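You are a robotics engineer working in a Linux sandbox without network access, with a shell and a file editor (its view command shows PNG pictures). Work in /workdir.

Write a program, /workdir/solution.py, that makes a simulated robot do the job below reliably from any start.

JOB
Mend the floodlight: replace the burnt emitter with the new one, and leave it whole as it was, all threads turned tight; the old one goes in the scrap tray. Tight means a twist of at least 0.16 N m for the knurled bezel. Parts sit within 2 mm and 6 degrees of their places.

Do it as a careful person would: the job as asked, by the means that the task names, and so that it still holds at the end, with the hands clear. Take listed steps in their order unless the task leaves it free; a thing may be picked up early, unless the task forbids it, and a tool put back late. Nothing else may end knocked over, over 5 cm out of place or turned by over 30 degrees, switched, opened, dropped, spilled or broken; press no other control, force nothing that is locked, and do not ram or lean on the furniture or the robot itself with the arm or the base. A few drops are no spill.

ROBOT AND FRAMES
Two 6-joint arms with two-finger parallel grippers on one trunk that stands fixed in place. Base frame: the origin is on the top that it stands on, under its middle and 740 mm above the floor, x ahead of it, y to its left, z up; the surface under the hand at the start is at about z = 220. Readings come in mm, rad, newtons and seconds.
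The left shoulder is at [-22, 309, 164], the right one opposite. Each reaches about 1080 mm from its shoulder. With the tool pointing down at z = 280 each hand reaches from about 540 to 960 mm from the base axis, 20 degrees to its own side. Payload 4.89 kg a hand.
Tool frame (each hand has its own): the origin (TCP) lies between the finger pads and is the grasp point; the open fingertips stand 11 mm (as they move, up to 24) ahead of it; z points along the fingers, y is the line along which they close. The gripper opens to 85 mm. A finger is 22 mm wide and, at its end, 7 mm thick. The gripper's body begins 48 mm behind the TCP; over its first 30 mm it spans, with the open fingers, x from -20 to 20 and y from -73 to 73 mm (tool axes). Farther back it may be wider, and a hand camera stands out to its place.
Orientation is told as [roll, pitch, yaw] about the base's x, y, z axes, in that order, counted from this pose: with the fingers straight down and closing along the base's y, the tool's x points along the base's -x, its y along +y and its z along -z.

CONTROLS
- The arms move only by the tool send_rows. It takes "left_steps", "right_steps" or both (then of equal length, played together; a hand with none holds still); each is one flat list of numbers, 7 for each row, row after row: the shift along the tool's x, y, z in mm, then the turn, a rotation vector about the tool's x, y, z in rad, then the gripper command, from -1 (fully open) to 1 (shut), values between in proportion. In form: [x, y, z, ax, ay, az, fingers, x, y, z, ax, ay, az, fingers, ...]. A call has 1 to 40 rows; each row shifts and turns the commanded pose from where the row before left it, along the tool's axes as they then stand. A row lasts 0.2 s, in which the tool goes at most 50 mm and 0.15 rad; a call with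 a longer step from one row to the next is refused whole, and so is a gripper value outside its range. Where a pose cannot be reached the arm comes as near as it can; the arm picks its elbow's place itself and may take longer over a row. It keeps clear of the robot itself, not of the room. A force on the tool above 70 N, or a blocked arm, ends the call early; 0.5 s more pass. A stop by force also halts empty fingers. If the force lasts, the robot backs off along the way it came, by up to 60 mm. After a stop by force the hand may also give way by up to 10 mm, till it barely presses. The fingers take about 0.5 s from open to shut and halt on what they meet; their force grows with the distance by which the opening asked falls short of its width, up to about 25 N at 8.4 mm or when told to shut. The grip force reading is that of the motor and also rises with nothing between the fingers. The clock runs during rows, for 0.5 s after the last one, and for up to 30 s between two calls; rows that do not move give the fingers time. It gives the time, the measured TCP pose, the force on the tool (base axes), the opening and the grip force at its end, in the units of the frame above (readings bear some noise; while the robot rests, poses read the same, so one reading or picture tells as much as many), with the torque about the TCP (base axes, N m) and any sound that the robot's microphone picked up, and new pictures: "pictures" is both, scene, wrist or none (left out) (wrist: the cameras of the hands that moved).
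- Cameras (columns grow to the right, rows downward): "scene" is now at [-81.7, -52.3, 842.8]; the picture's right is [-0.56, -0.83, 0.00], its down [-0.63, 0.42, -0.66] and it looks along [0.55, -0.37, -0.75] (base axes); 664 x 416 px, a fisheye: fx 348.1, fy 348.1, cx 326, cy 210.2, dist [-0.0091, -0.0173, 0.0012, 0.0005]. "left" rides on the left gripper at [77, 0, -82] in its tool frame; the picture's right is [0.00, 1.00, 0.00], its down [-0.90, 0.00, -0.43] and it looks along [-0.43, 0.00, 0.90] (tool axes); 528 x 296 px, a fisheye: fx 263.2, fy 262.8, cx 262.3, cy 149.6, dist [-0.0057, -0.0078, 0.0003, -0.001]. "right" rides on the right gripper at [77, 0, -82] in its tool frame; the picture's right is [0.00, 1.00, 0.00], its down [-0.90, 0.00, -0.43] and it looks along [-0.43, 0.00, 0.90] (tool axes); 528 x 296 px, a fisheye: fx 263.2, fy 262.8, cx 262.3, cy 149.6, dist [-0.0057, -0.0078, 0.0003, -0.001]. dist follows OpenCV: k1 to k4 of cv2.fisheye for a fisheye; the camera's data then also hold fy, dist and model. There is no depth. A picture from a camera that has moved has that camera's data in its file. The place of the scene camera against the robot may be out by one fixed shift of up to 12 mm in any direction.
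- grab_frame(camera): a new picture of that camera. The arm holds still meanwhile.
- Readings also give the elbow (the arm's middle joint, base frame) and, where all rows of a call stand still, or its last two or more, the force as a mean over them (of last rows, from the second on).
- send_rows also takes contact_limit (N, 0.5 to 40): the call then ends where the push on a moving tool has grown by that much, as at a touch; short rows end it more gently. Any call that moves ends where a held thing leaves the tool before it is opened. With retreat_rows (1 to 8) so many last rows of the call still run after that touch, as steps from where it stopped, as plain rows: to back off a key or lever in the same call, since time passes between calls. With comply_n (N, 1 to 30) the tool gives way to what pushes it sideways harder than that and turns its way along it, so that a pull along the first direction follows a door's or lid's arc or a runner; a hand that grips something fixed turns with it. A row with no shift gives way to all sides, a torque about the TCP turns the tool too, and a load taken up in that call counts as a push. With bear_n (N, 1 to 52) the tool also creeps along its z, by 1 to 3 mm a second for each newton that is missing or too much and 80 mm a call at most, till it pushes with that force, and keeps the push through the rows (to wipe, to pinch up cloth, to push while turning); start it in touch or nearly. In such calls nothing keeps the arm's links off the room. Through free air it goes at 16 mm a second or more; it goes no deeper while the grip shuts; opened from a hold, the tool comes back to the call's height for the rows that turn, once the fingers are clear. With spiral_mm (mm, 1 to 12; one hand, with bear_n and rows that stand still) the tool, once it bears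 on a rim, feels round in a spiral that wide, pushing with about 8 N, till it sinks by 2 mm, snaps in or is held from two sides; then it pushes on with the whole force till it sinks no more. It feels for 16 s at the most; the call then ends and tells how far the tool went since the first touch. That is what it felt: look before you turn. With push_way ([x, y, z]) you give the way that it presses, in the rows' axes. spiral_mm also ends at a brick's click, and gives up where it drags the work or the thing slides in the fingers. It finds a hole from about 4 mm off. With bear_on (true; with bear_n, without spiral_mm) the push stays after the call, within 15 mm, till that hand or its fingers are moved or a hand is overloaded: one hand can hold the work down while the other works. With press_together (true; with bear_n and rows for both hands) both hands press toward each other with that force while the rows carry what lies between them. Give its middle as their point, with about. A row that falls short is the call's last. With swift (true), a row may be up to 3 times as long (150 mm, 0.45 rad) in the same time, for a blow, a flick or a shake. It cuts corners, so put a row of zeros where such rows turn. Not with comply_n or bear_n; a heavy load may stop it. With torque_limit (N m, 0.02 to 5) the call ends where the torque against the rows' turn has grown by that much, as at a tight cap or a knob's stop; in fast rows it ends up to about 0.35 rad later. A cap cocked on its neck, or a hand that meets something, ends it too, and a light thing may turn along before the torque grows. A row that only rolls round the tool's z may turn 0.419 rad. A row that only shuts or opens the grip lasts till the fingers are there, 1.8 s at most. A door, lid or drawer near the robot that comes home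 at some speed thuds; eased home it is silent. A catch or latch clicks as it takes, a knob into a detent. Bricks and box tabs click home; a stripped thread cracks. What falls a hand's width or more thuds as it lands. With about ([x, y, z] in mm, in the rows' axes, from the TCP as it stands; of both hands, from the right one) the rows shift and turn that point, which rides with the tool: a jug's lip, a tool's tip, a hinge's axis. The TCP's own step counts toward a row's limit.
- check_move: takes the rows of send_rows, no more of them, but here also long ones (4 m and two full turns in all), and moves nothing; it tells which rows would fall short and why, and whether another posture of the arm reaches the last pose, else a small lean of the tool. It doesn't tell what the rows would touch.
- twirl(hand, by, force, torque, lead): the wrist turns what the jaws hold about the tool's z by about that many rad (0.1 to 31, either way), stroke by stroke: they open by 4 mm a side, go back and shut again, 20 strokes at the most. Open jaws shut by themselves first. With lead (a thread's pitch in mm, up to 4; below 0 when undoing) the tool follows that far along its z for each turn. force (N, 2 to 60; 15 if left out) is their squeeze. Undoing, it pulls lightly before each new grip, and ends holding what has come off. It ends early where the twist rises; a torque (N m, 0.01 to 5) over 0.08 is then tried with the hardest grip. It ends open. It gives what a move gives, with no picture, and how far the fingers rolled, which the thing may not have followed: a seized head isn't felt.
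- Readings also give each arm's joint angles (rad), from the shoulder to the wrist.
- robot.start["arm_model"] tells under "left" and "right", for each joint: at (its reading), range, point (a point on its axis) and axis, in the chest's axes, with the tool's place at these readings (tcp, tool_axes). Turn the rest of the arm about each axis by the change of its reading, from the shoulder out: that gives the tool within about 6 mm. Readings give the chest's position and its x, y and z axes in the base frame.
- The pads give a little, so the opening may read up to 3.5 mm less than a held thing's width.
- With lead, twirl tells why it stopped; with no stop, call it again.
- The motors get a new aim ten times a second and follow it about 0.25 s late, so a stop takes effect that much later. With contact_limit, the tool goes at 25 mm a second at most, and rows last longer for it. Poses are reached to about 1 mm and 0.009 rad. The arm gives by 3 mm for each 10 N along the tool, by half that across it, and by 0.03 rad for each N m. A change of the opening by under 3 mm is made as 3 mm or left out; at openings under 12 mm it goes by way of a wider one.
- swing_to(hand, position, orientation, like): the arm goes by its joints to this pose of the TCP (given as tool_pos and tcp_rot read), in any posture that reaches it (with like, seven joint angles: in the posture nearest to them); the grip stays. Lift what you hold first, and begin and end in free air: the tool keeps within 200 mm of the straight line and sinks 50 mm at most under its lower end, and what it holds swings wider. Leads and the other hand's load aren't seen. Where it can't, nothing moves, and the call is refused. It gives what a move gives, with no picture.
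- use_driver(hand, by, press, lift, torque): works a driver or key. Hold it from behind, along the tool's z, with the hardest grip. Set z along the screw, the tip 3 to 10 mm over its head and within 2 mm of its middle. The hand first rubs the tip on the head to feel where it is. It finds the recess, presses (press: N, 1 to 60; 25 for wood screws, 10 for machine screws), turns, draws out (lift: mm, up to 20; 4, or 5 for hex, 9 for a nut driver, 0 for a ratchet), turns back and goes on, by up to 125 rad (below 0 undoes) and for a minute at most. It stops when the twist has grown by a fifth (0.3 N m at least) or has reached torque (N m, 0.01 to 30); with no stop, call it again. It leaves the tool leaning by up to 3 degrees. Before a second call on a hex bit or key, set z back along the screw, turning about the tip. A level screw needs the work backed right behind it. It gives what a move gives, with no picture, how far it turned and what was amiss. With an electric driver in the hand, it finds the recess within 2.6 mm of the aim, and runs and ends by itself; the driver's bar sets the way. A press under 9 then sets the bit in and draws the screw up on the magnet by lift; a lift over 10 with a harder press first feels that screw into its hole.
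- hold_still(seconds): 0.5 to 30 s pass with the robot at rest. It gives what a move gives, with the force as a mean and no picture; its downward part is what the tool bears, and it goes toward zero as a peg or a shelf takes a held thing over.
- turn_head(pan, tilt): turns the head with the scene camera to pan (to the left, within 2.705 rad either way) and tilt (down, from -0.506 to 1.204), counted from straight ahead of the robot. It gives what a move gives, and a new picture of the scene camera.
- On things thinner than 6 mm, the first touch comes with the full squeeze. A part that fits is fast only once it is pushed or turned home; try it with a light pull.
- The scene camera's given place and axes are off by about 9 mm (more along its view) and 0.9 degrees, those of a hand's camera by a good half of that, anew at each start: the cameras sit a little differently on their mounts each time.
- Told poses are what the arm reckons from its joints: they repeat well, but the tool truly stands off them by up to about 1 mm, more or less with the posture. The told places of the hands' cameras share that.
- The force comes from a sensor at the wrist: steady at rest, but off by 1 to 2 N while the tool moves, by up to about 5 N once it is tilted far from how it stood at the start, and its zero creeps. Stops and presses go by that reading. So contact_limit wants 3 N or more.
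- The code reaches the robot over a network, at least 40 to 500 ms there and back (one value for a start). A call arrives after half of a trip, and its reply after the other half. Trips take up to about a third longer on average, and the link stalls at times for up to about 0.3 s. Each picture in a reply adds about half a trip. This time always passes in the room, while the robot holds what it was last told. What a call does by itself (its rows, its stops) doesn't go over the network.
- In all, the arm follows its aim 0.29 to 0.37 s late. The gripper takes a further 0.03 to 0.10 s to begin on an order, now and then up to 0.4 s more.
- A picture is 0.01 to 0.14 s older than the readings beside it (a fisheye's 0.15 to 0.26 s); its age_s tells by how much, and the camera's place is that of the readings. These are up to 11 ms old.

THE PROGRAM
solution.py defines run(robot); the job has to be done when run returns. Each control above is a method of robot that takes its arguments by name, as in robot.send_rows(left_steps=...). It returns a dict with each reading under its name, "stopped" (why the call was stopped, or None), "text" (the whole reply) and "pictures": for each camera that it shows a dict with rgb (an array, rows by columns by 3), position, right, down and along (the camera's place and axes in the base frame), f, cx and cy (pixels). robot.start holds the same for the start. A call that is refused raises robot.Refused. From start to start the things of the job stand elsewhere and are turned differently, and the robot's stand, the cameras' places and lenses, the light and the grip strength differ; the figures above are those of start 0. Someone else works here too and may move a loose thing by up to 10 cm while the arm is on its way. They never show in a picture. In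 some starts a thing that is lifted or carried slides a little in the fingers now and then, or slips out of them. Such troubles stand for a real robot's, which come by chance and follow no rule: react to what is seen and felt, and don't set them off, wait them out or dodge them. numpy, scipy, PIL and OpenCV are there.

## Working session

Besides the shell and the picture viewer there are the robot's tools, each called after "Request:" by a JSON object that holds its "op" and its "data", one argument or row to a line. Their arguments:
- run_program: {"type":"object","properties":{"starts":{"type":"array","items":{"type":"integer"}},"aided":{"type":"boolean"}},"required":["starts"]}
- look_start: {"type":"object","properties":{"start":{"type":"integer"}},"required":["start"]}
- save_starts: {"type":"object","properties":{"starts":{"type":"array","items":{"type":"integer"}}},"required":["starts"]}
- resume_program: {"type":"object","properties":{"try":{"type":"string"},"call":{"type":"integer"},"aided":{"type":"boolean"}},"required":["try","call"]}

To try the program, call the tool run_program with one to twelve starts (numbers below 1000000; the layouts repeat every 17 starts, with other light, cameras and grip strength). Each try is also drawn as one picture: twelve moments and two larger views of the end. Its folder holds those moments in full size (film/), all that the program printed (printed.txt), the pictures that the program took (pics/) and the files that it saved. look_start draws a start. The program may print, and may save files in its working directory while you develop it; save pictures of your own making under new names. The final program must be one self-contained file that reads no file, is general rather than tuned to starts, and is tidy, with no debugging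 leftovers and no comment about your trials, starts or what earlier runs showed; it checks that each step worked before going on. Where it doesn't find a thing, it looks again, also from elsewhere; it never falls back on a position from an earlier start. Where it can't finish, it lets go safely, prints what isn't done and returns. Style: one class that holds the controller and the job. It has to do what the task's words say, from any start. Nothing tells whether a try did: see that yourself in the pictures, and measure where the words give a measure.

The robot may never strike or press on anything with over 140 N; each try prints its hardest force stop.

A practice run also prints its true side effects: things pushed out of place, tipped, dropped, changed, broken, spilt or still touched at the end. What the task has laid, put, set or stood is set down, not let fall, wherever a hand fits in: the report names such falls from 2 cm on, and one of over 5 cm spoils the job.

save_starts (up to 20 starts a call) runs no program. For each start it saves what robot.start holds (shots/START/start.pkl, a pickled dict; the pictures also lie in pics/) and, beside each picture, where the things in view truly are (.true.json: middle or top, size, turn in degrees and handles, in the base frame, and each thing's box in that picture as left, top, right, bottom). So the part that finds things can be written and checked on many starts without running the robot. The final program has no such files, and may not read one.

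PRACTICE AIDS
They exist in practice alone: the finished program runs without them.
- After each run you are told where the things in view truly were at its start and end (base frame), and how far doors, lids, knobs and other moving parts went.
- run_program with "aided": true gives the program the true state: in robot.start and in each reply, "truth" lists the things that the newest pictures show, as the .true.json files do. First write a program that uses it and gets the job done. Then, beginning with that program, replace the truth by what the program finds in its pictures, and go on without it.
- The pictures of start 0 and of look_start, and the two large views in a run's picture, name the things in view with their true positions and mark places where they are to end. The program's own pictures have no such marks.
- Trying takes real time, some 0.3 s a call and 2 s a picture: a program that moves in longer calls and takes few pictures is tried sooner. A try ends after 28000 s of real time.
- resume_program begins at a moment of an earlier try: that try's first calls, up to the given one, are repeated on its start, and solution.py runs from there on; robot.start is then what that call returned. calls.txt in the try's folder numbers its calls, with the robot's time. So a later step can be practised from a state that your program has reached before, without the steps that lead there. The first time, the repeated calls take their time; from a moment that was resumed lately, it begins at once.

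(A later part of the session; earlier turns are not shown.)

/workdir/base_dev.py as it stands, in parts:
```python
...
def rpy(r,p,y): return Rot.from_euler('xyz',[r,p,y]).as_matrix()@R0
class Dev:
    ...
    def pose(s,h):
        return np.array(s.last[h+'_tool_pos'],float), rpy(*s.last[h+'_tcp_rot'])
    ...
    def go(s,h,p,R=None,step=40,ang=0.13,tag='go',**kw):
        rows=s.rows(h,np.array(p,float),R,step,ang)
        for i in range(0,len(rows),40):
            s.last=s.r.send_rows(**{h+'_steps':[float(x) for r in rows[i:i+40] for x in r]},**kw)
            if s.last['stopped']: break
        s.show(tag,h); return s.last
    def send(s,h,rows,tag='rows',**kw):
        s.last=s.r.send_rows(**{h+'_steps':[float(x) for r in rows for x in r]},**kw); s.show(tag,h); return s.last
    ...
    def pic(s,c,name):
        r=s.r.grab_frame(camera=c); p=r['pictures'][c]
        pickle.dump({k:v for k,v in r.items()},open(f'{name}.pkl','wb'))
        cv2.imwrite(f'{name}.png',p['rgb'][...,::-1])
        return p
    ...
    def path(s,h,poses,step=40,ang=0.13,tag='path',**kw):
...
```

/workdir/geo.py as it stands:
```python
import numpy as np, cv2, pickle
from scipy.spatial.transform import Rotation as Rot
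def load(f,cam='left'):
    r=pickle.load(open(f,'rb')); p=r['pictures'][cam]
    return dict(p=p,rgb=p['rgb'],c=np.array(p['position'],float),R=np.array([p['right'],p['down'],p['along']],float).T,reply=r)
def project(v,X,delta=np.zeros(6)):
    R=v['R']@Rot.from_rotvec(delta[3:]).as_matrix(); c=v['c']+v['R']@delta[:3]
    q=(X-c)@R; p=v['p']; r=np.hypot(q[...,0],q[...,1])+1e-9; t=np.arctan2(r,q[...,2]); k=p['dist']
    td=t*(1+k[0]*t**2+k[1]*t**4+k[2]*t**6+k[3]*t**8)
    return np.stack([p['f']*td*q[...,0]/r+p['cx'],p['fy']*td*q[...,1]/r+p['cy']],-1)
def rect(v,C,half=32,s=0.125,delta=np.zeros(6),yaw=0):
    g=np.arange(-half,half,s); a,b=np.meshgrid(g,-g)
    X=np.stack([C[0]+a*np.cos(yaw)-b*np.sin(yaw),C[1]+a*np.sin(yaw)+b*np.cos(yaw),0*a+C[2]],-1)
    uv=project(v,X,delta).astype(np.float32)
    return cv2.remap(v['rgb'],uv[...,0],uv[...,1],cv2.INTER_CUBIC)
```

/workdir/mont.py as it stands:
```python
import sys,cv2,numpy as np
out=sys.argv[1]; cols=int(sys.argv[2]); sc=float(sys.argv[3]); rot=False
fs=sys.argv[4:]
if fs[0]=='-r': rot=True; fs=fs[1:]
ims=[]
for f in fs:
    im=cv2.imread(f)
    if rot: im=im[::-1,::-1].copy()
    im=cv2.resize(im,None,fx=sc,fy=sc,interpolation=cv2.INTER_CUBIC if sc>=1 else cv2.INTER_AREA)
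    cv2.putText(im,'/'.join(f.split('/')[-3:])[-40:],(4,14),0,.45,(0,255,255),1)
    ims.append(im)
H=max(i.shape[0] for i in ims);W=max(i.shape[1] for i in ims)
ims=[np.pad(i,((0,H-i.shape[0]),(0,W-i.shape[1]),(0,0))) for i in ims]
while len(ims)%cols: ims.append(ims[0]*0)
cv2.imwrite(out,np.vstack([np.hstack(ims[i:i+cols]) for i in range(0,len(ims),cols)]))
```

View /workdir/v/a.png

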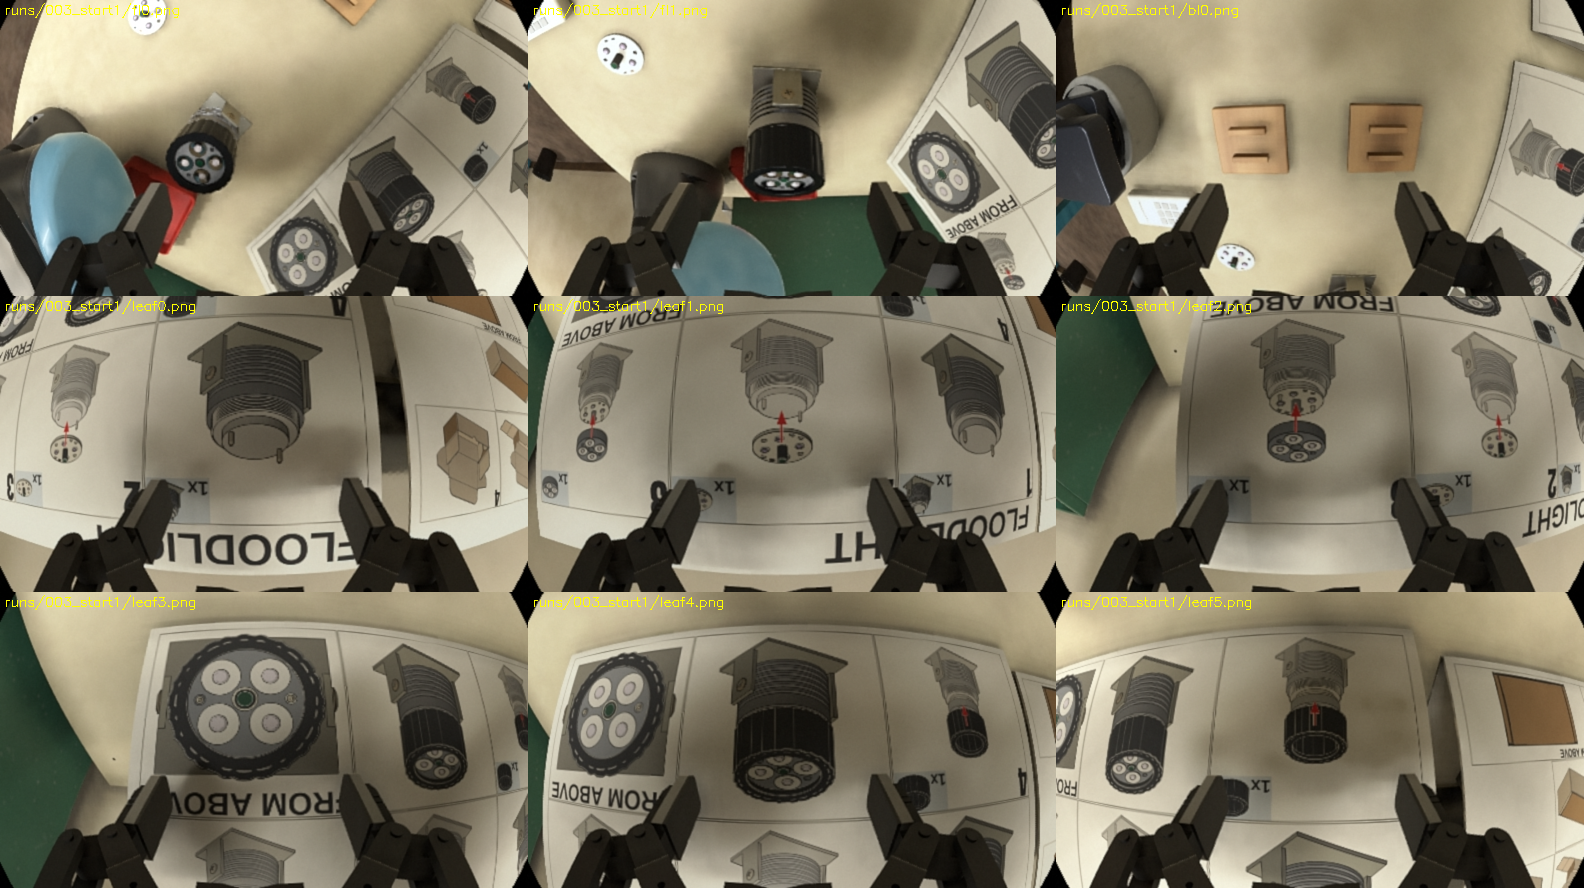

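```bash
cd /workdir; python3 - <<'E'
import geo,numpy as np,cv2
ims=[]
for n in ['pins0','pins1','pins2','pins3','pins4','pins5']:
    v=geo.load(f'runs/021_start14/{n}.pkl')
    uv=geo.project(v,np.array([197,-195,50.])).astype(int)
    im=v['rgb'][uv[1]-85:uv[1]+75,uv[0]-80:uv[0]+80]
    ims.append(cv2.resize(im,None,fx=3.3,fy=3.3,interpolation=cv2.INTER_CUBIC))
    print(n,v['c'],v['R'][:,2])
cv2.imwrite('v/a.png',np.vstack([np.hstack(ims[:3]),np.hstack(ims[3:])])[...,::-1])
E
```

```text
pins0 [ 195.5 -142.4  186.7] [-0.0014 -0.4248 -0.9053]
pins1 [ 195.4 -190.9  196.6] [ 0.0069 -0.0481 -0.9988]
pins2 [ 240.6 -168.3  185. ] [-0.3666 -0.2201 -0.904 ]
pins3 [ 200.9 -194.2  197.1] [-0.036  -0.0219 -0.9992]
pins4 [ 241.1 -224.2  184.9] [-0.3655  0.2277 -0.9025]
pins5 [ 200.4 -199.8  196.5] [-0.0382  0.0255 -0.9989]
```

View /workdir/v/a.png

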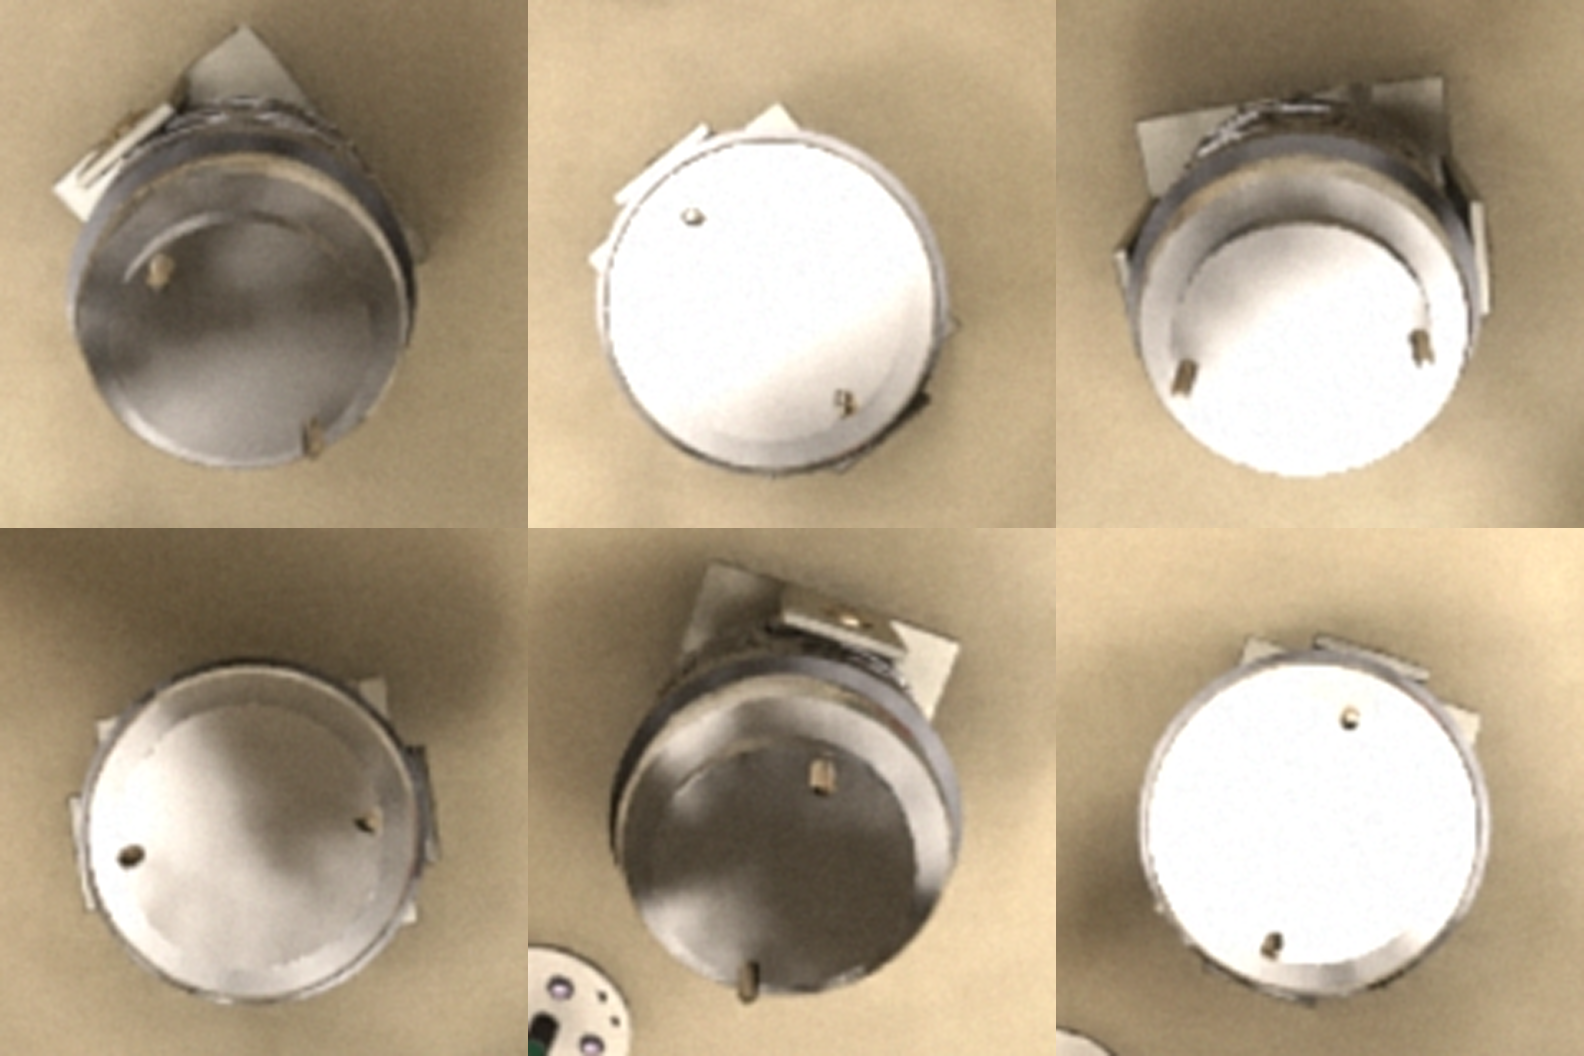

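```bash
mkdir -p /workdir/src; cd /workdir; cat > vis0.py <<'E'
# exploratory edge fitting with free dimensions
import numpy as np, cv2, pickle
from scipy.spatial.transform import Rotation as Rot
import geo
def prep(v):
    im=v['rgb'].astype(np.float32)
    v['s']=cv2.GaussianBlur(im,(0,0),0.6)
    return v
def circle(r,z,at=(0,0),step=1.0):
    n=max(14,int(2*np.pi*r/step/1.5)); a=np.arange(n)*2*np.pi/n
    return np.c_[at[0]+r*np.cos(a),at[1]+r*np.sin(a),0*a+z,-np.sin(a),np.cos(a),0*a]
def circ(n,r,z,at=(0,0)):
    a=np.arange(n)*2*np.pi/n
    return np.c_[at[0]+r*np.cos(a),at[1]+r*np.sin(a),0*a+z,-np.sin(a),np.cos(a),0*a]
def line(n,a,b):
    a=np.array(a,float);b=np.array(b,float); t=(np.arange(n)+.5)/n
    d=(b-a)/np.linalg.norm(b-a)
    return np.c_[a+t[:,None]*(b-a),np.tile(d,(n,1))]
def sides(n,eye,r,z0,z1,at=(0,0)):
    d=eye[:2]-at; D=np.linalg.norm(d); a=np.arctan2(d[1],d[0]); b=np.arccos(min(r/D,1))
    return np.vstack([line(n,[at[0]+r*np.cos(a+s*b),at[1]+r*np.sin(a+s*b),z0],[at[0]+r*np.cos(a+s*b),at[1]+r*np.sin(a+s*b),z1]) for s in(1,-1)])
def hidden(P,eye,solids,e=0.3):
    d=eye-P; out=np.zeros(len(P),bool)
    dz=np.where(np.abs(d[:,2])<1e-6,1e-6,d[:,2])
    for x,y,ri,ro,z0,z1 in solids:
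        ta=(z0+e-P[:,2])/dz; tb=(z1-e-P[:,2])/dz
        t0=np.maximum(np.minimum(ta,tb),0); t1=np.minimum(np.maximum(ta,tb),1)
        q=P[:,:2]-(x,y); dd=d[:,:2]
        tm=np.clip(-(q*dd).sum(1)/((dd*dd).sum(1)+1e-9),t0,t1)
        rad=lambda t:np.linalg.norm(q+t[:,None]*dd,axis=1)
        out|=(t1>t0)&(rad(tm)<ro-e)&(np.maximum(rad(t0),rad(t1))>ri+e if ri else True)
    return out
def measure(v,uv,n,L):
    s=np.arange(-L-1,L+1.01,.25); P=(uv[:,None]+s[None,:,None]*n[:,None]).astype(np.float32)
    I=cv2.remap(v['s'],P[...,0],P[...,1],cv2.INTER_CUBIC)
    g=np.linalg.norm(I[:,4:]-I[:,:-4],axis=2); s=s[2:-2]
    peak=np.zeros_like(g); peak[:,1:-1]=np.where((g[:,1:-1]>=g[:,:-2])&(g[:,1:-1]>g[:,2:]),g[:,1:-1],0)
    k=np.argmax(peak*np.exp(-.5*(s/(.7*L))**2),1).clip(1,len(s)-2); i=np.arange(len(k))
    a,b,c=g[i,k-1],g[i,k],g[i,k+1]
    off=s[k]+.25*np.clip(.5*(a-c)/np.minimum(a-2*b+c,-1e-6),-1,1)
    st=peak[i,k]
    return off,st**2/(st**2+12**2)
def bundle(groups,params,free,sched=(5,4,3,3,2,2,1.5,1.5,1.5),prior={},verbose=True):
    # groups: (views, builder(params,eye)->(pts,solids), posefn(params)->(R,t)); params dict
    def geom(v,b,pf,P):
        R,t=pf(P); dl=np.array([P.get('c%d'%i,0) for i in range(6)])
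        eye=R.T@(v['c']+v['R']@dl[:3]-t); pts,sol=b(P,eye)
        X=pts[:,:3]@R.T+t
        return pts,sol,eye,X,pts[:,3:]@R.T,dl
    P=dict(params)
    for L in sched:
        A=[];B=[];W=[];dbg=[]
        for views,b,pf in groups:
            for v in views:
                pts,sol,eye,X,T,dl=geom(v,b,pf,P)
                uv=geo.project(v,X,dl); tv=geo.project(v,X+.1*T,dl)-uv; ln=np.linalg.norm(tv,axis=1)
                n=np.c_[tv[:,1],-tv[:,0]]/(ln[:,None]+1e-9)
                ok=~hidden(pts[:,:3],eye,sol)&(uv[:,0]>6)&(uv[:,0]<521)&(uv[:,1]>6)&(uv[:,1]<289)&(ln>.04)
                off,w=measure(v,uv[ok],n[ok],L)
                J=[]
                for k in free:
                    h=1e-4 if k in('c3','c4','c5') or k.endswith(('yaw','rx','ry')) else 1e-2
                    Q=dict(P);Q[k]+=h
                    g=geom(v,b,pf,Q); J.append(((geo.project(v,g[3],g[5])-uv)*n).sum(1)[ok]/h)
                A.append(np.array(J).T);B.append(off);W.append(w);dbg.append((v,uv[ok],n[ok],off,w))
        A=np.vstack(A);B=np.concatenate(B);W=np.concatenate(W); x=np.zeros(len(free))
        lam=np.array([1/prior.get(k,(0.02 if k in('c3','c4','c5') else 10))**2 for k in free]); cur=np.array([P[k]-params[k] for k in free])
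        for it in range(8):
            r=B-A@x; w=W/(1+(r/(L*.25))**2)
            H=A.T@(A*w[:,None])+np.diag(lam); x=np.linalg.solve(H,A.T@(w*B)-lam*cur)
        for k,d in zip(free,x): P[k]+=d
    sd=np.sqrt(np.diag(np.linalg.inv(H)))
    if verbose:
        print('rms',np.sqrt((w*r*r).sum()/w.sum()).round(3),'inl',((W>.5)&(abs(r)<.5)).mean().round(2))
        print(', '.join(f'{k}={P[k]:.3f}({s:.2f})' for k,s in zip(free,sd)))
    return P,dbg
def draw(dbg,out,cols=3,sc=3.3,half=80):
    ims=[]
    for v,uv,n,off,w in dbg:
        c=((uv.min(0)+uv.max(0))/2).astype(int)-half
        pad=np.pad(v['rgb'],((200,200),(200,200),(0,0)))
        im=cv2.resize(pad[200+c[1]:200+c[1]+2*half,200+c[0]:200+c[0]+2*half],None,fx=sc,fy=sc,interpolation=cv2.INTER_CUBIC)[...,::-1].copy()
        for p,o,ww in zip(uv,off,w):
            q=(p-c+.5)*sc-.5
            cv2.circle(im,(int(q[0]*16),int(q[1]*16)),14,(0,255,0) if abs(o)<.5 and ww>.5 else (0,0,255),-1,cv2.LINE_AA,4)
        ims.append(im)
    while len(ims)%cols: ims.append(ims[0]*0)
    cv2.imwrite(out,np.vstack([np.hstack(ims[i:i+cols]) for i in range(0,len(ims),cols)]))
def flat(name):
    return lambda P:(Rot.from_rotvec([0,0,P[name+'yaw']]).as_matrix(),np.array([P[name+'x'],P[name+'y'],P.get(name+'z',0)]))
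E
cat > t1.py <<'E'
from vis0 import *
L=lambda n,r='021_start14':[prep(geo.load(f'runs/{r}/{n}{i}.pkl')) for i in range(6)]
Q=[(1,1),(1,-1),(-1,1),(-1,-1)]
def emitter(P,eye):
    c=[circ(90,P['eR'],P['eT'])]+[circ(16,P['eh'],P['eT'],(s*P['pin'],0)) for s in(1,-1)]+[circ(20,P['el'],P['eT'],(a*P['led'],b*P['led'])) for a,b in Q]
    c+=[sides(6,eye,P['es'],P['eT']+2,14)]
    return np.vstack(c),[(0,0,0,P['es'],0,15)]
def lens(P,eye):
    c=[circ(90,P['lR'],P['lT'])]+[circ(16,P['lh'],P['lT'],(s*P['pin'],0)) for s in(1,-1)]+[circ(32,P['lc'],P['lT'],(a*P['led'],b*P['led'])) for a,b in Q]+[circ(24,P['lm'],P['lT'])]
    return np.vstack(c),[]
def bezel(P,eye):
    return np.vstack([circ(90,P['bi'],P['bT']),circ(90,P['bo'],P['bT']),circ(90,P['bo'],0)]),[(0,0,P['bi'],P['bo'],0,P['bT'])]
P=dict(eR=23,eT=3,eh=2,pin=17,el=3.5,led=9.6,es=4,lR=24,lT=11,lh=2,lc=7.7,lm=4.6,bi=22,bo=30,bT=32,
 Ex=168,Ey=-101,Eyaw=np.radians(-15),Lx=241,Ly=189,Lyaw=np.radians(-51),Bx=240,By=97,Byaw=0,Ox=197,Oy=-195,Oz=69,Oyaw=np.radians(-51))
P.update({'c%d'%i:0. for i in range(6)})
cam=['c%d'%i for i in range(6)]
G=[(L('new'),emitter,flat('E')),(L('lensT'),lens,flat('L')),(L('bezT'),bezel,flat('B')),(L('old'),emitter,flat('O'))]
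P,d=bundle(G[2:3],P,cam[:2]+['Bx','By'],sched=(14,12,10,8,6,4,3))
pos=['Ex','Ey','Eyaw','Lx','Ly','Lyaw','Bx','By','Ox','Oy','Oyaw']
P,d=bundle(G,P,cam+pos)
P,d=bundle(G,P,cam+pos+'eR eT eh pin el led es lR lT lh lc lm bi bo bT Oz'.split(),sched=(2,2,1.5,1.5,1.5))
draw([d[i] for i in (0,1,6,7,12,13)],'v/a.png',half=65,sc=4)
pickle.dump(P,open('P14.pkl','wb'))
E
time python3 t1.py
```

```text
rms 0.548 inl 0.38
c0=3.098(0.04), c1=-1.621(0.04), Bx=238.725(0.04), By=95.464(0.04)
rms 0.366 inl 0.5
c0=1.536(0.31), c1=-1.629(0.13), c2=0.790(0.09), c3=0.002(0.00), c4=0.011(0.00), c5=0.004(0.01), Ex=166.855(0.03), Ey=-102.191(0.04), Eyaw=-0.255(0.01), Lx=239.768(0.04), Ly=187.785(0.04), Lyaw=-0.886(0.01), Bx=238.986(0.05), By=95.538(0.05), Ox=196.600(0.05), Oy=-195.840(0.05), Oyaw=-0.822(0.01)
rms 0.333 inl 0.56
c0=1.765(0.29), c1=-1.033(0.20), c2=2.850(0.78), c3=0.005(0.00), c4=0.009(0.00), c5=0.010(0.01), Ex=166.844(0.04), Ey=-102.187(0.04), Eyaw=-0.260(0.01), Lx=239.751(0.04), Ly=187.793(0.05), Lyaw=-0.894(0.01), Bx=238.796(0.05), By=95.556(0.04), Ox=196.480(0.04), Oy=-195.849(0.05), Oyaw=-0.839(0.01), eR=22.666(0.14), eT=3.614(0.12), eh=1.840(0.04), pin=16.794(0.11), el=3.525(0.03), led=9.383(0.06), es=3.790(0.09), lR=23.567(0.14), lT=11.607(0.13), lh=1.867(0.05), lc=7.638(0.05), lm=4.507(0.06), bi=21.710(0.14), bo=29.234(0.18), bT=31.551(0.15), Oz=69.723(0.15)
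real	0m2.876s
user	0m4.436s
sys	0m0.092s
```

View /workdir/v/a.png

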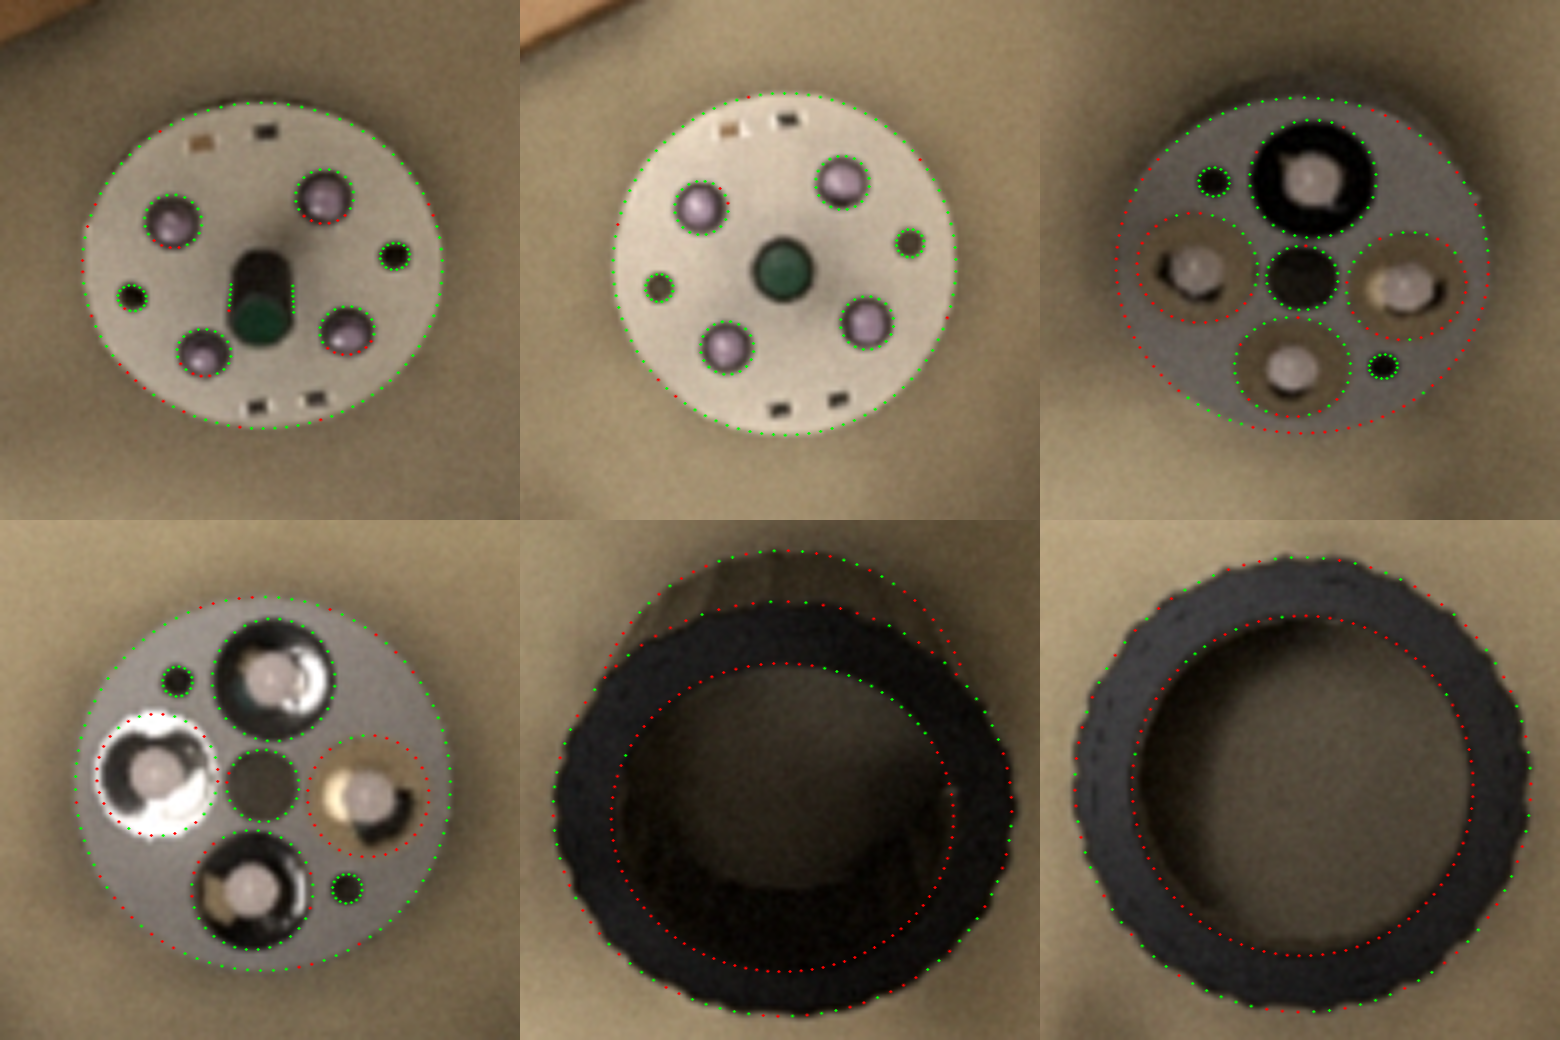

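```bash
cd /workdir; cat > t2.py <<'E'
exec(open('t1.py').read().split('P,d=bundle')[0])
P=pickle.load(open('P14.pkl','rb'))
P.update(eR=23,pin=17,lR=24,eT=3,lT=11,bT=32,Ez=0,Lz=0,Bz=0)
pos=['Ex','Ey','Ez','Eyaw','Lx','Ly','Lz','Lyaw','Bx','By','Bz','Ox','Oy','Oz','Oyaw']
P,d=bundle(G,P,cam+pos+'eh el led es lh lc lm bi bo'.split(),sched=(2,2,1.5,1.5,1.5))
def housing(P,eye):
    a,b,t=P['pa'],P['pb'],P['pt']
    c=[circ(90,P['nR'],P['nT']),circ(60,P['dR'],69),circ(90,P['hR'],P['hT'])]
    for s in(1,-1):
        c+=[line(30,[s*a,-b,t],[s*a,b,t]),line(30,[-a,s*b,t],[a,s*b,t])]
        c+=[line(12,[s*P['uo'],-P['uw'],P['uT']],[s*P['uo'],P['uw'],P['uT']]),line(12,[s*P['ui'],-P['uw'],P['uT']],[s*P['ui'],P['uw'],P['uT']])]
        c+=[line(2,[s*P['ui'],q*P['uw'],P['uT']],[s*P['uo'],q*P['uw'],P['uT']]) for q in (1,-1)]
        c+=[sides(8,eye,P['pr'],70,77,(s*17,0)),circ(10,P['pr'],P['pT'],(s*17,0))]
    return np.vstack(c),[(0,0,0,P['hR'],6,P['hT']),(0,0,0,P['nR'],50,P['nT']),(0,0,0,P['dR'],60,69)]
P.update(pa=33,pb=29,pt=3,nR=26,nT=64,dR=20,hR=28,hT=56,uo=33,ui=30,uw=11,uT=42,pr=1.25,pT=78,Hx=P['Ox'],Hy=P['Oy'],Hz=P['Oz']-69,Hyaw=np.radians(-51))
H=[(L('pins'),housing,flat('H'))]
P,d=bundle(H,P,'Hx Hy Hyaw pa pb nR nT dR hR hT uo ui uw uT pr pT'.split(),sched=(3,3,2,2,1.5,1.5,1.5))
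draw(d,'v/a.png')
pickle.dump(P,open('P14b.pkl','wb'))
E
python3 t2.py
```

```text
rms 0.337 inl 0.56
c0=1.932(0.30), c1=-1.328(0.14), c2=0.788(0.13), c3=0.003(0.00), c4=0.008(0.00), c5=0.013(0.01), Ex=166.824(0.03), Ey=-102.182(0.04), Ez=0.636(0.11), Eyaw=-0.264(0.01), Lx=239.757(0.04), Ly=187.741(0.04), Lz=0.494(0.12), Lyaw=-0.897(0.01), Bx=238.789(0.05), By=95.535(0.04), Bz=-0.407(0.15), Ox=196.464(0.05), Oy=-195.847(0.05), Oz=70.500(0.13), Oyaw=-0.849(0.01), eh=1.869(0.04), el=3.578(0.03), led=9.533(0.02), es=3.853(0.09), lh=1.899(0.05), lc=7.750(0.03), lm=4.581(0.06), bi=22.053(0.05), bo=29.698(0.05)
rms 0.419 inl 0.41
Hx=196.015(0.03), Hy=-195.920(0.03), Hyaw=-0.900(0.00), pa=32.535(0.11), pb=27.494(0.11), nR=26.160(0.05), nT=59.245(0.21), dR=19.719(0.06), hR=29.449(0.07), hT=46.701(0.36), uo=32.486(0.09), ui=30.681(0.10), uw=10.881(0.17), uT=37.828(0.39), pr=1.643(0.05), pT=74.142(0.34)
```

View /workdir/v/a.png

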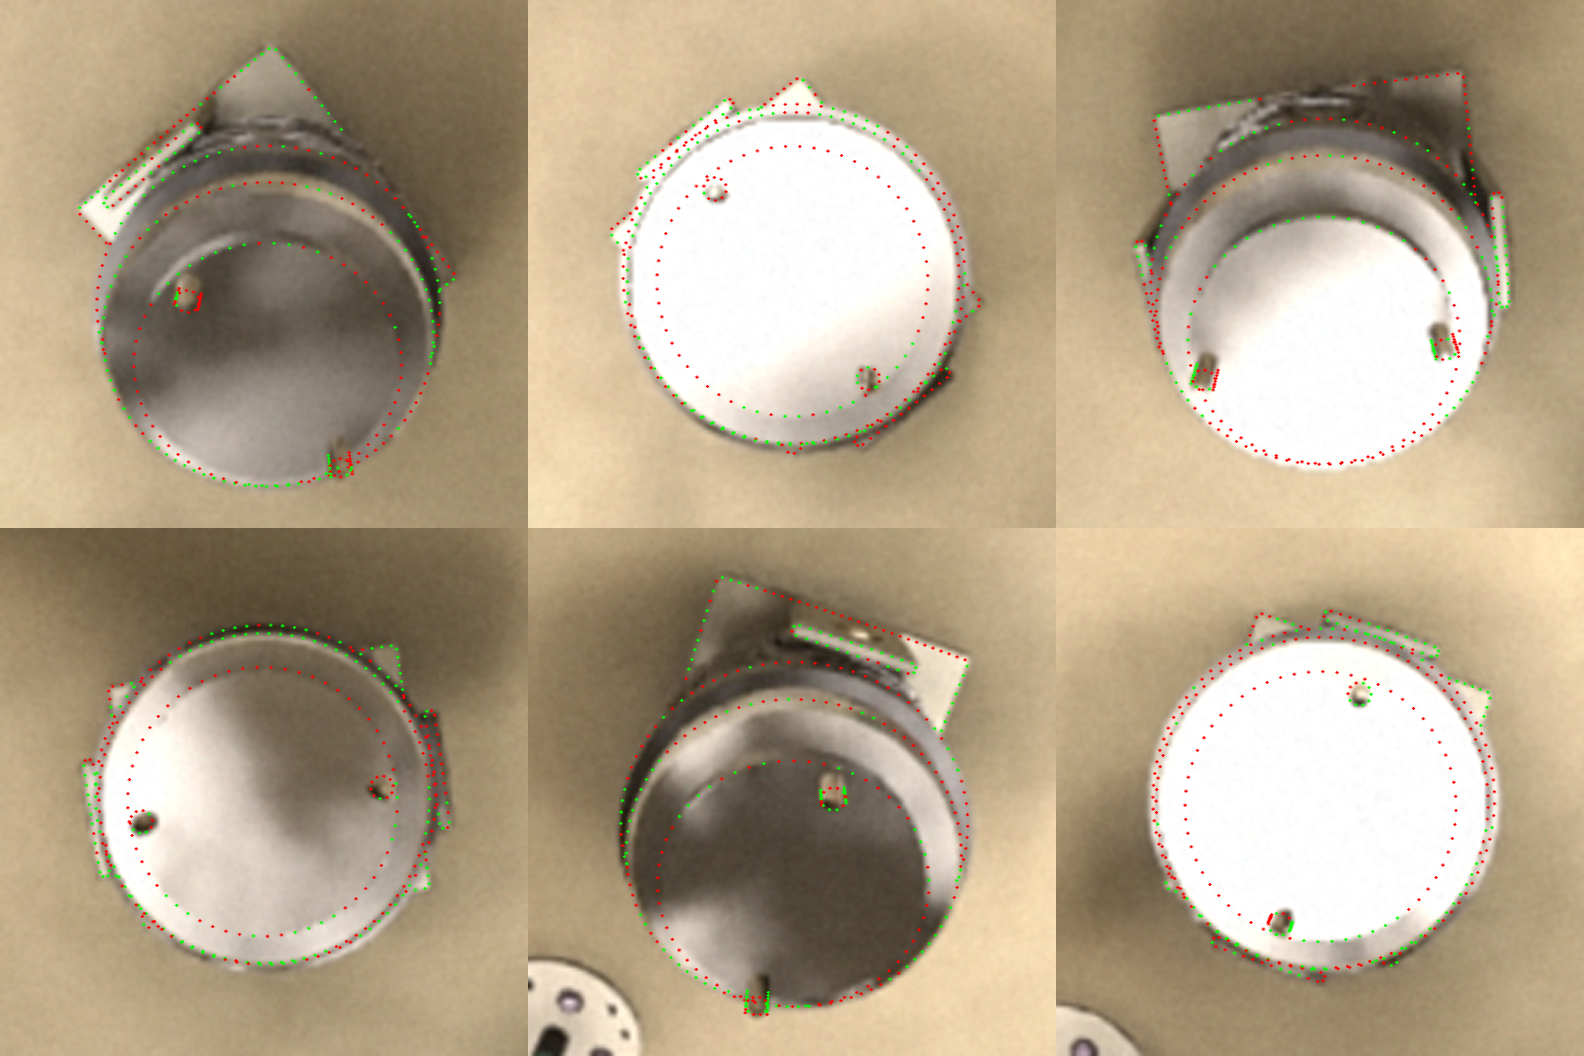

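```bash
cd /workdir; cat runs/021_start14/solution.py | sed -n '/^def run/,$p'; tail -5 runs/021_start14/calls.txt | cut -c1-200; grep -n "" runs/021_start14/calls.txt | wc -l
```

```text
def run(robot):
    d=Dev(robot); h='left'; d.grip[h]=1
    d.show0=d.show; d.show=lambda *a:None
    P=np.array([197,-195,0.]); R=rpy(0,0,-1.57)
    def looks(n,C,dist=125,yaws=(-1.57,-2.6,-3.7)):
        top=max(C[2]+70,130)
        k=0
        for yaw in yaws:
            for pitch in (0,0.4):
                Rk=rpy(0,pitch,yaw)
                p=C-Rk@np.array([-.43,0,.903])*dist-Rk@np.array([77,0,-82.])
                d.path(h,[([*d.pose(h)[0][:2],top],d.pose(h)[1]),([*p[:2],top],Rk),(p,Rk)])
                d.pic(h,f'{n}{k}'); k+=1
        d.path(h,[([*d.pose(h)[0][:2],top],d.pose(h)[1]),([*C[:2],top],R)])
    d.path(h,[(P+[0,0,125],R),([240,190,125],R),([240,190,35],R)])
    d.go(h,[240,190,15],R,contact_limit=4); d.show0('down',h)
    d.width(h,62)
    d.go(h,[240,190,140],R); d.fingers(h,-1)
    looks('lensT',np.array([240,190,11.]),135)
    looks('bezT',np.array([240,97,32.]),135)
    looks('old',P+[0,0,72])
    d.width(h,24)
    d.go(h,P+[0,0,98],R)
    d.pic(h,'ho0')
    d.fingers(h,1); d.show0('stub',h)
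    d.pic(h,'ho1')
    d.go(h,P+[0,0,125],R); d.show0('lift',h); d.truth(h); d.pic(h,'ho2')
    d.go(h,P+[0,0,140],rpy(0,0,-2.5)); d.pic(h,'ho3')
    d.path(h,[([268,-406,125],R),([268,-406,45],R)])
    d.go(h,[268,-406,25],R,contact_limit=4); d.show0('down',h)
    d.width(h,24)
    d.go(h,[268,-406,140],R); d.fingers(h,-1)
    looks('pins',P+[0,0,72])
    d.go(h,[200,-100,200],R)
    t=d.truth(h); E=np.array(t['emitter']['centre']); E[2]=3
    looks('new',E,135,(-2.0,-3.14,-3.6))
    d.truth(h)
148 269.6 s grab_frame
149 272.4 s send_rows
150 272.5 s grab_frame
151 277.1 s send_rows
152 277.2 s grab_frame
152
```

```bash
cd /workdir; cat base_dev.py > solution.py; cat >> solution.py <<'E'
def run(robot):
    d=Dev(robot); h='left'
    d.last=robot.send_rows(left_steps=[0,0,0,0,0,0,-1])
    d.show0=d.show; d.show=lambda *a:None
    P=np.array([196.3,-195.8,0.]); R=rpy(0,0,-1.57)
    def look(n,C,dist,yaw,pitch):
        top=170
        Rk=rpy(0,pitch,yaw)
        p=C-Rk@np.array([-.43,0,.903])*dist-Rk@np.array([77,0,-82.])
        d.path(h,[([*d.pose(h)[0][:2],top],d.pose(h)[1]),([*p[:2],top],Rk),(p,Rk)])
        d.send(h,[[0,0,0,0,0,0,-1]]*2)
        d.show0(n,h)
        d.pic(h,n)
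    k=0
    for yaw,pitch,dist in [(-1.57,-0.2,130),(-0.9,-0.2,140),(-2.47,-0.2,130),(-2.47,0.1,115),(-3.2,0.1,115),(-4.0,0.1,115),(-4.0,-0.2,130),(-2.47,-0.55,160),(-1.2,-0.55,160)]:
        look(f's{k}',P+[0,0,62],dist,yaw,pitch); k+=1
    d.go(h,P+[0,0,170],rpy(0,0,-2.5))
    p0,R0_=d.pose(h)
    for C in ([67,105,82],[168,-324,82],[129,-122,82],[115,-54,29],[129,37,29],[83,-286,29],[95,-179,29],[220,-392,33],[284,-414,33],[172,-400,33]):
        out=''
        for yaw in np.arange(-6.0,1.1,0.35):
            rows=d.rows(h,np.array([C[0],C[1],170.]),rpy(0,0,-2.5),step=1000,ang=3)
            rows+=[[0,0,0,0,0,-(yaw+2.5),-1],[0,0,170-C[2],0,0,0,-1]]
            r=robot.check_move(left_steps=[float(x) for q in rows for x in q])
            ok='every row' in r['text']
            out+='#' if ok else ('b' if 'body' in r['text'] else '.')
            if not ok and C[0]==67 and abs(yaw+0.75)<.1 or (C[0]==67 and yaw==-6.0): print(r['text'])
        print(C,out)
E
```

```text
(no output)
```

Request:
{"op": "resume_program", "data": {
  "try": "021_start14",
  "call": 152,
  "aided": true
}}

```text
start 14: the program ran to its end; ended at 345 s after 239 calls; force stops 0; side effects: none; picture: runs/022_start14/film.png
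truly, at the start (base frame, mm): floodlight housing middle [199.0, -193.0, 39.0], turned -71.0 degrees; emitter middle [168.0, -101.0, 8.0], turned -15.0 degrees; lens plate middle [199.0, -193.0, 78.0], turned -71.0 degrees; knurled bezel middle [199.0, -193.0, 72.0], turned -71.0 degrees; burnt emitter middle [199.0, -193.0, 77.0], turned -71.0 degrees; flood scrap top [268.0, -406.0, 4.0], turned -61.0 degrees; leaflet middle [467.0, -206.0, 133.0], turned -91.0 degrees; ribbed block middle [248.0, -30.0, 8.0], turned -90.0 degrees; leaflet middle [487.0, 290.0, 133.0], turned -90.0 degrees; top tool cabinet drawer middle [251.0, -900.0, 132.0], slid to 0.0 (shut 0.0, open 375.0)
truly, at the end (base frame, mm): floodlight housing middle [198.0, -197.0, 39.0], turned -51.0 degrees; emitter middle [168.0, -101.0, 8.0], turned -15.0 degrees; lens plate middle [241.0, 189.0, 6.0], turned -51.0 degrees; knurled bezel middle [240.0, 97.0, 16.0], turned 79.0 degrees; burnt emitter middle [267.0, -407.0, 12.0], turned -50.0 degrees; flood scrap top [268.0, -406.0, 4.0], turned -61.0 degrees; ribbed block middle [248.0, -30.0, 8.0], turned -90.0 degrees; ribbed block middle [138.0, -30.0, 8.0], turned -90.0 degrees; white keypad middle [28.0, -105.0, 8.0], turned -89.0 degrees; scrap tray middle [268.0, -406.0, 14.0], turned -61.0 degrees; leaflet middle [467.0, -206.0, 133.0], turned -91.0 degrees
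truly, parts that move: top tool cabinet drawer slides from 0 (shut) to 375 (open) mm: 0 at the start, 0 to 0 on the way, 0 at the end; brown mailer right inner wall turns from 90 (shut) to 0 (open) degrees: 0 at the start, 0 to 0 on the way, 0 at the end; brown mailer right lid wing turns from 90 (shut) to 0 (open) degrees: 0 at the start, 0 to 0 on the way, 0 at the end
s0 [197.1, -209.5, 100.6] yaw -1.572 F [-0.7, 0.0, 0.3] Tz -0.01 w 85.3 
s1 [200.9, -201.6, 109.2] yaw -0.899 F [-0.6, -0.1, 0.1] Tz 0.01 w 85.3 
s2 [185.7, -204.6, 100.7] yaw -2.471 F [-0.5, -0.5, 0.1] Tz -0.03 w 85.3 
s3 [172.9, -214.1, 80.8] yaw -2.468 F [-0.3, 0.1, 0.6] Tz -0.01 w 85.3 
s4 [166.9, -193.9, 81.2] yaw 3.082 F [0.0, 0.0, 0.2] Tz 0.0 w 85.3 
s5 [177.0, -173.1, 81.0] yaw 2.283 F [-0.5, 0.6, 0.8] Tz -0.02 w 85.3 
s6 [187.4, -185.5, 100.7] yaw 2.283 F [-0.5, -0.5, 0.5] Tz -0.04 w 85.3 
s7 [216.6, -180.2, 119.1] yaw -2.468 F [-1.2, -1.4, 0.6] Tz -0.05 w 85.3 
s8 [186.4, -171.6, 119.2] yaw -1.199 F [-0.9, -0.4, 1.0] Tz 0.06 w 85.3 
left hand would fall short: row 2, 3 (row 2: joint 6 at its end (1 is at the shoulder); short by 1.0 mm and 1.833 rad; another posture of the arm reaches the last pose)
[67, 105, 82] ......###############
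[168, -324, 82] ........#####b...#...
[129, -122, 82] .....################
[115, -54, 29] ......###############
[129, 37, 29] ......###############
[83, -286, 29] ..........b###b....b.
[95, -179, 29] .....################
[220, -392, 33] .....bb######bbb#...#
[284, -414, 33] ......###############
[172, -400, 33] .....................
```

```bash
cd /workdir; python3 - <<'E'
import pickle
for n in ['021_start14/pins0','021_start14/pins5','021_start14/new5']+[f'022_start14/s{i}' for i in range(9)]:
    r=pickle.load(open(f'runs/{n}.pkl','rb'))
    print(n,[(t['centre'],t['yaw']) for t in r['truth'] if t['name']=='floodlight housing'])
E
python3 mont.py v/a.png 3 1 runs/022_start14/s?.png; ls runs/022_start14/film
```

```text
021_start14/pins0 [([197.0, -195.0, 39.0], -51.0)]
021_start14/pins5 [([197.0, -195.0, 39.0], -51.0)]
021_start14/new5 [([198.0, -197.0, 39.0], -51.0)]
022_start14/s0 [([198.0, -197.0, 39.0], -51.0)]
022_start14/s1 [([198.0, -197.0, 39.0], -51.0)]
022_start14/s2 [([198.0, -197.0, 39.0], -51.0)]
022_start14/s3 [([198.0, -197.0, 39.0], -51.0)]
022_start14/s4 [([198.0, -197.0, 39.0], -51.0)]
022_start14/s5 [([198.0, -197.0, 39.0], -51.0)]
022_start14/s6 [([198.0, -197.0, 39.0], -51.0)]
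022_start14/s7 [([198.0, -197.0, 39.0], -51.0)]
022_start14/s8 [([198.0, -197.0, 39.0], -51.0)]
00_144s.png
01_151s.png
02_172s.png
03_183s.png
04_205s.png
05_217s.png
06_242s.png
07_257s.png
08_290s.png
09_307s.png
10_340s.png
11_345s.png
```

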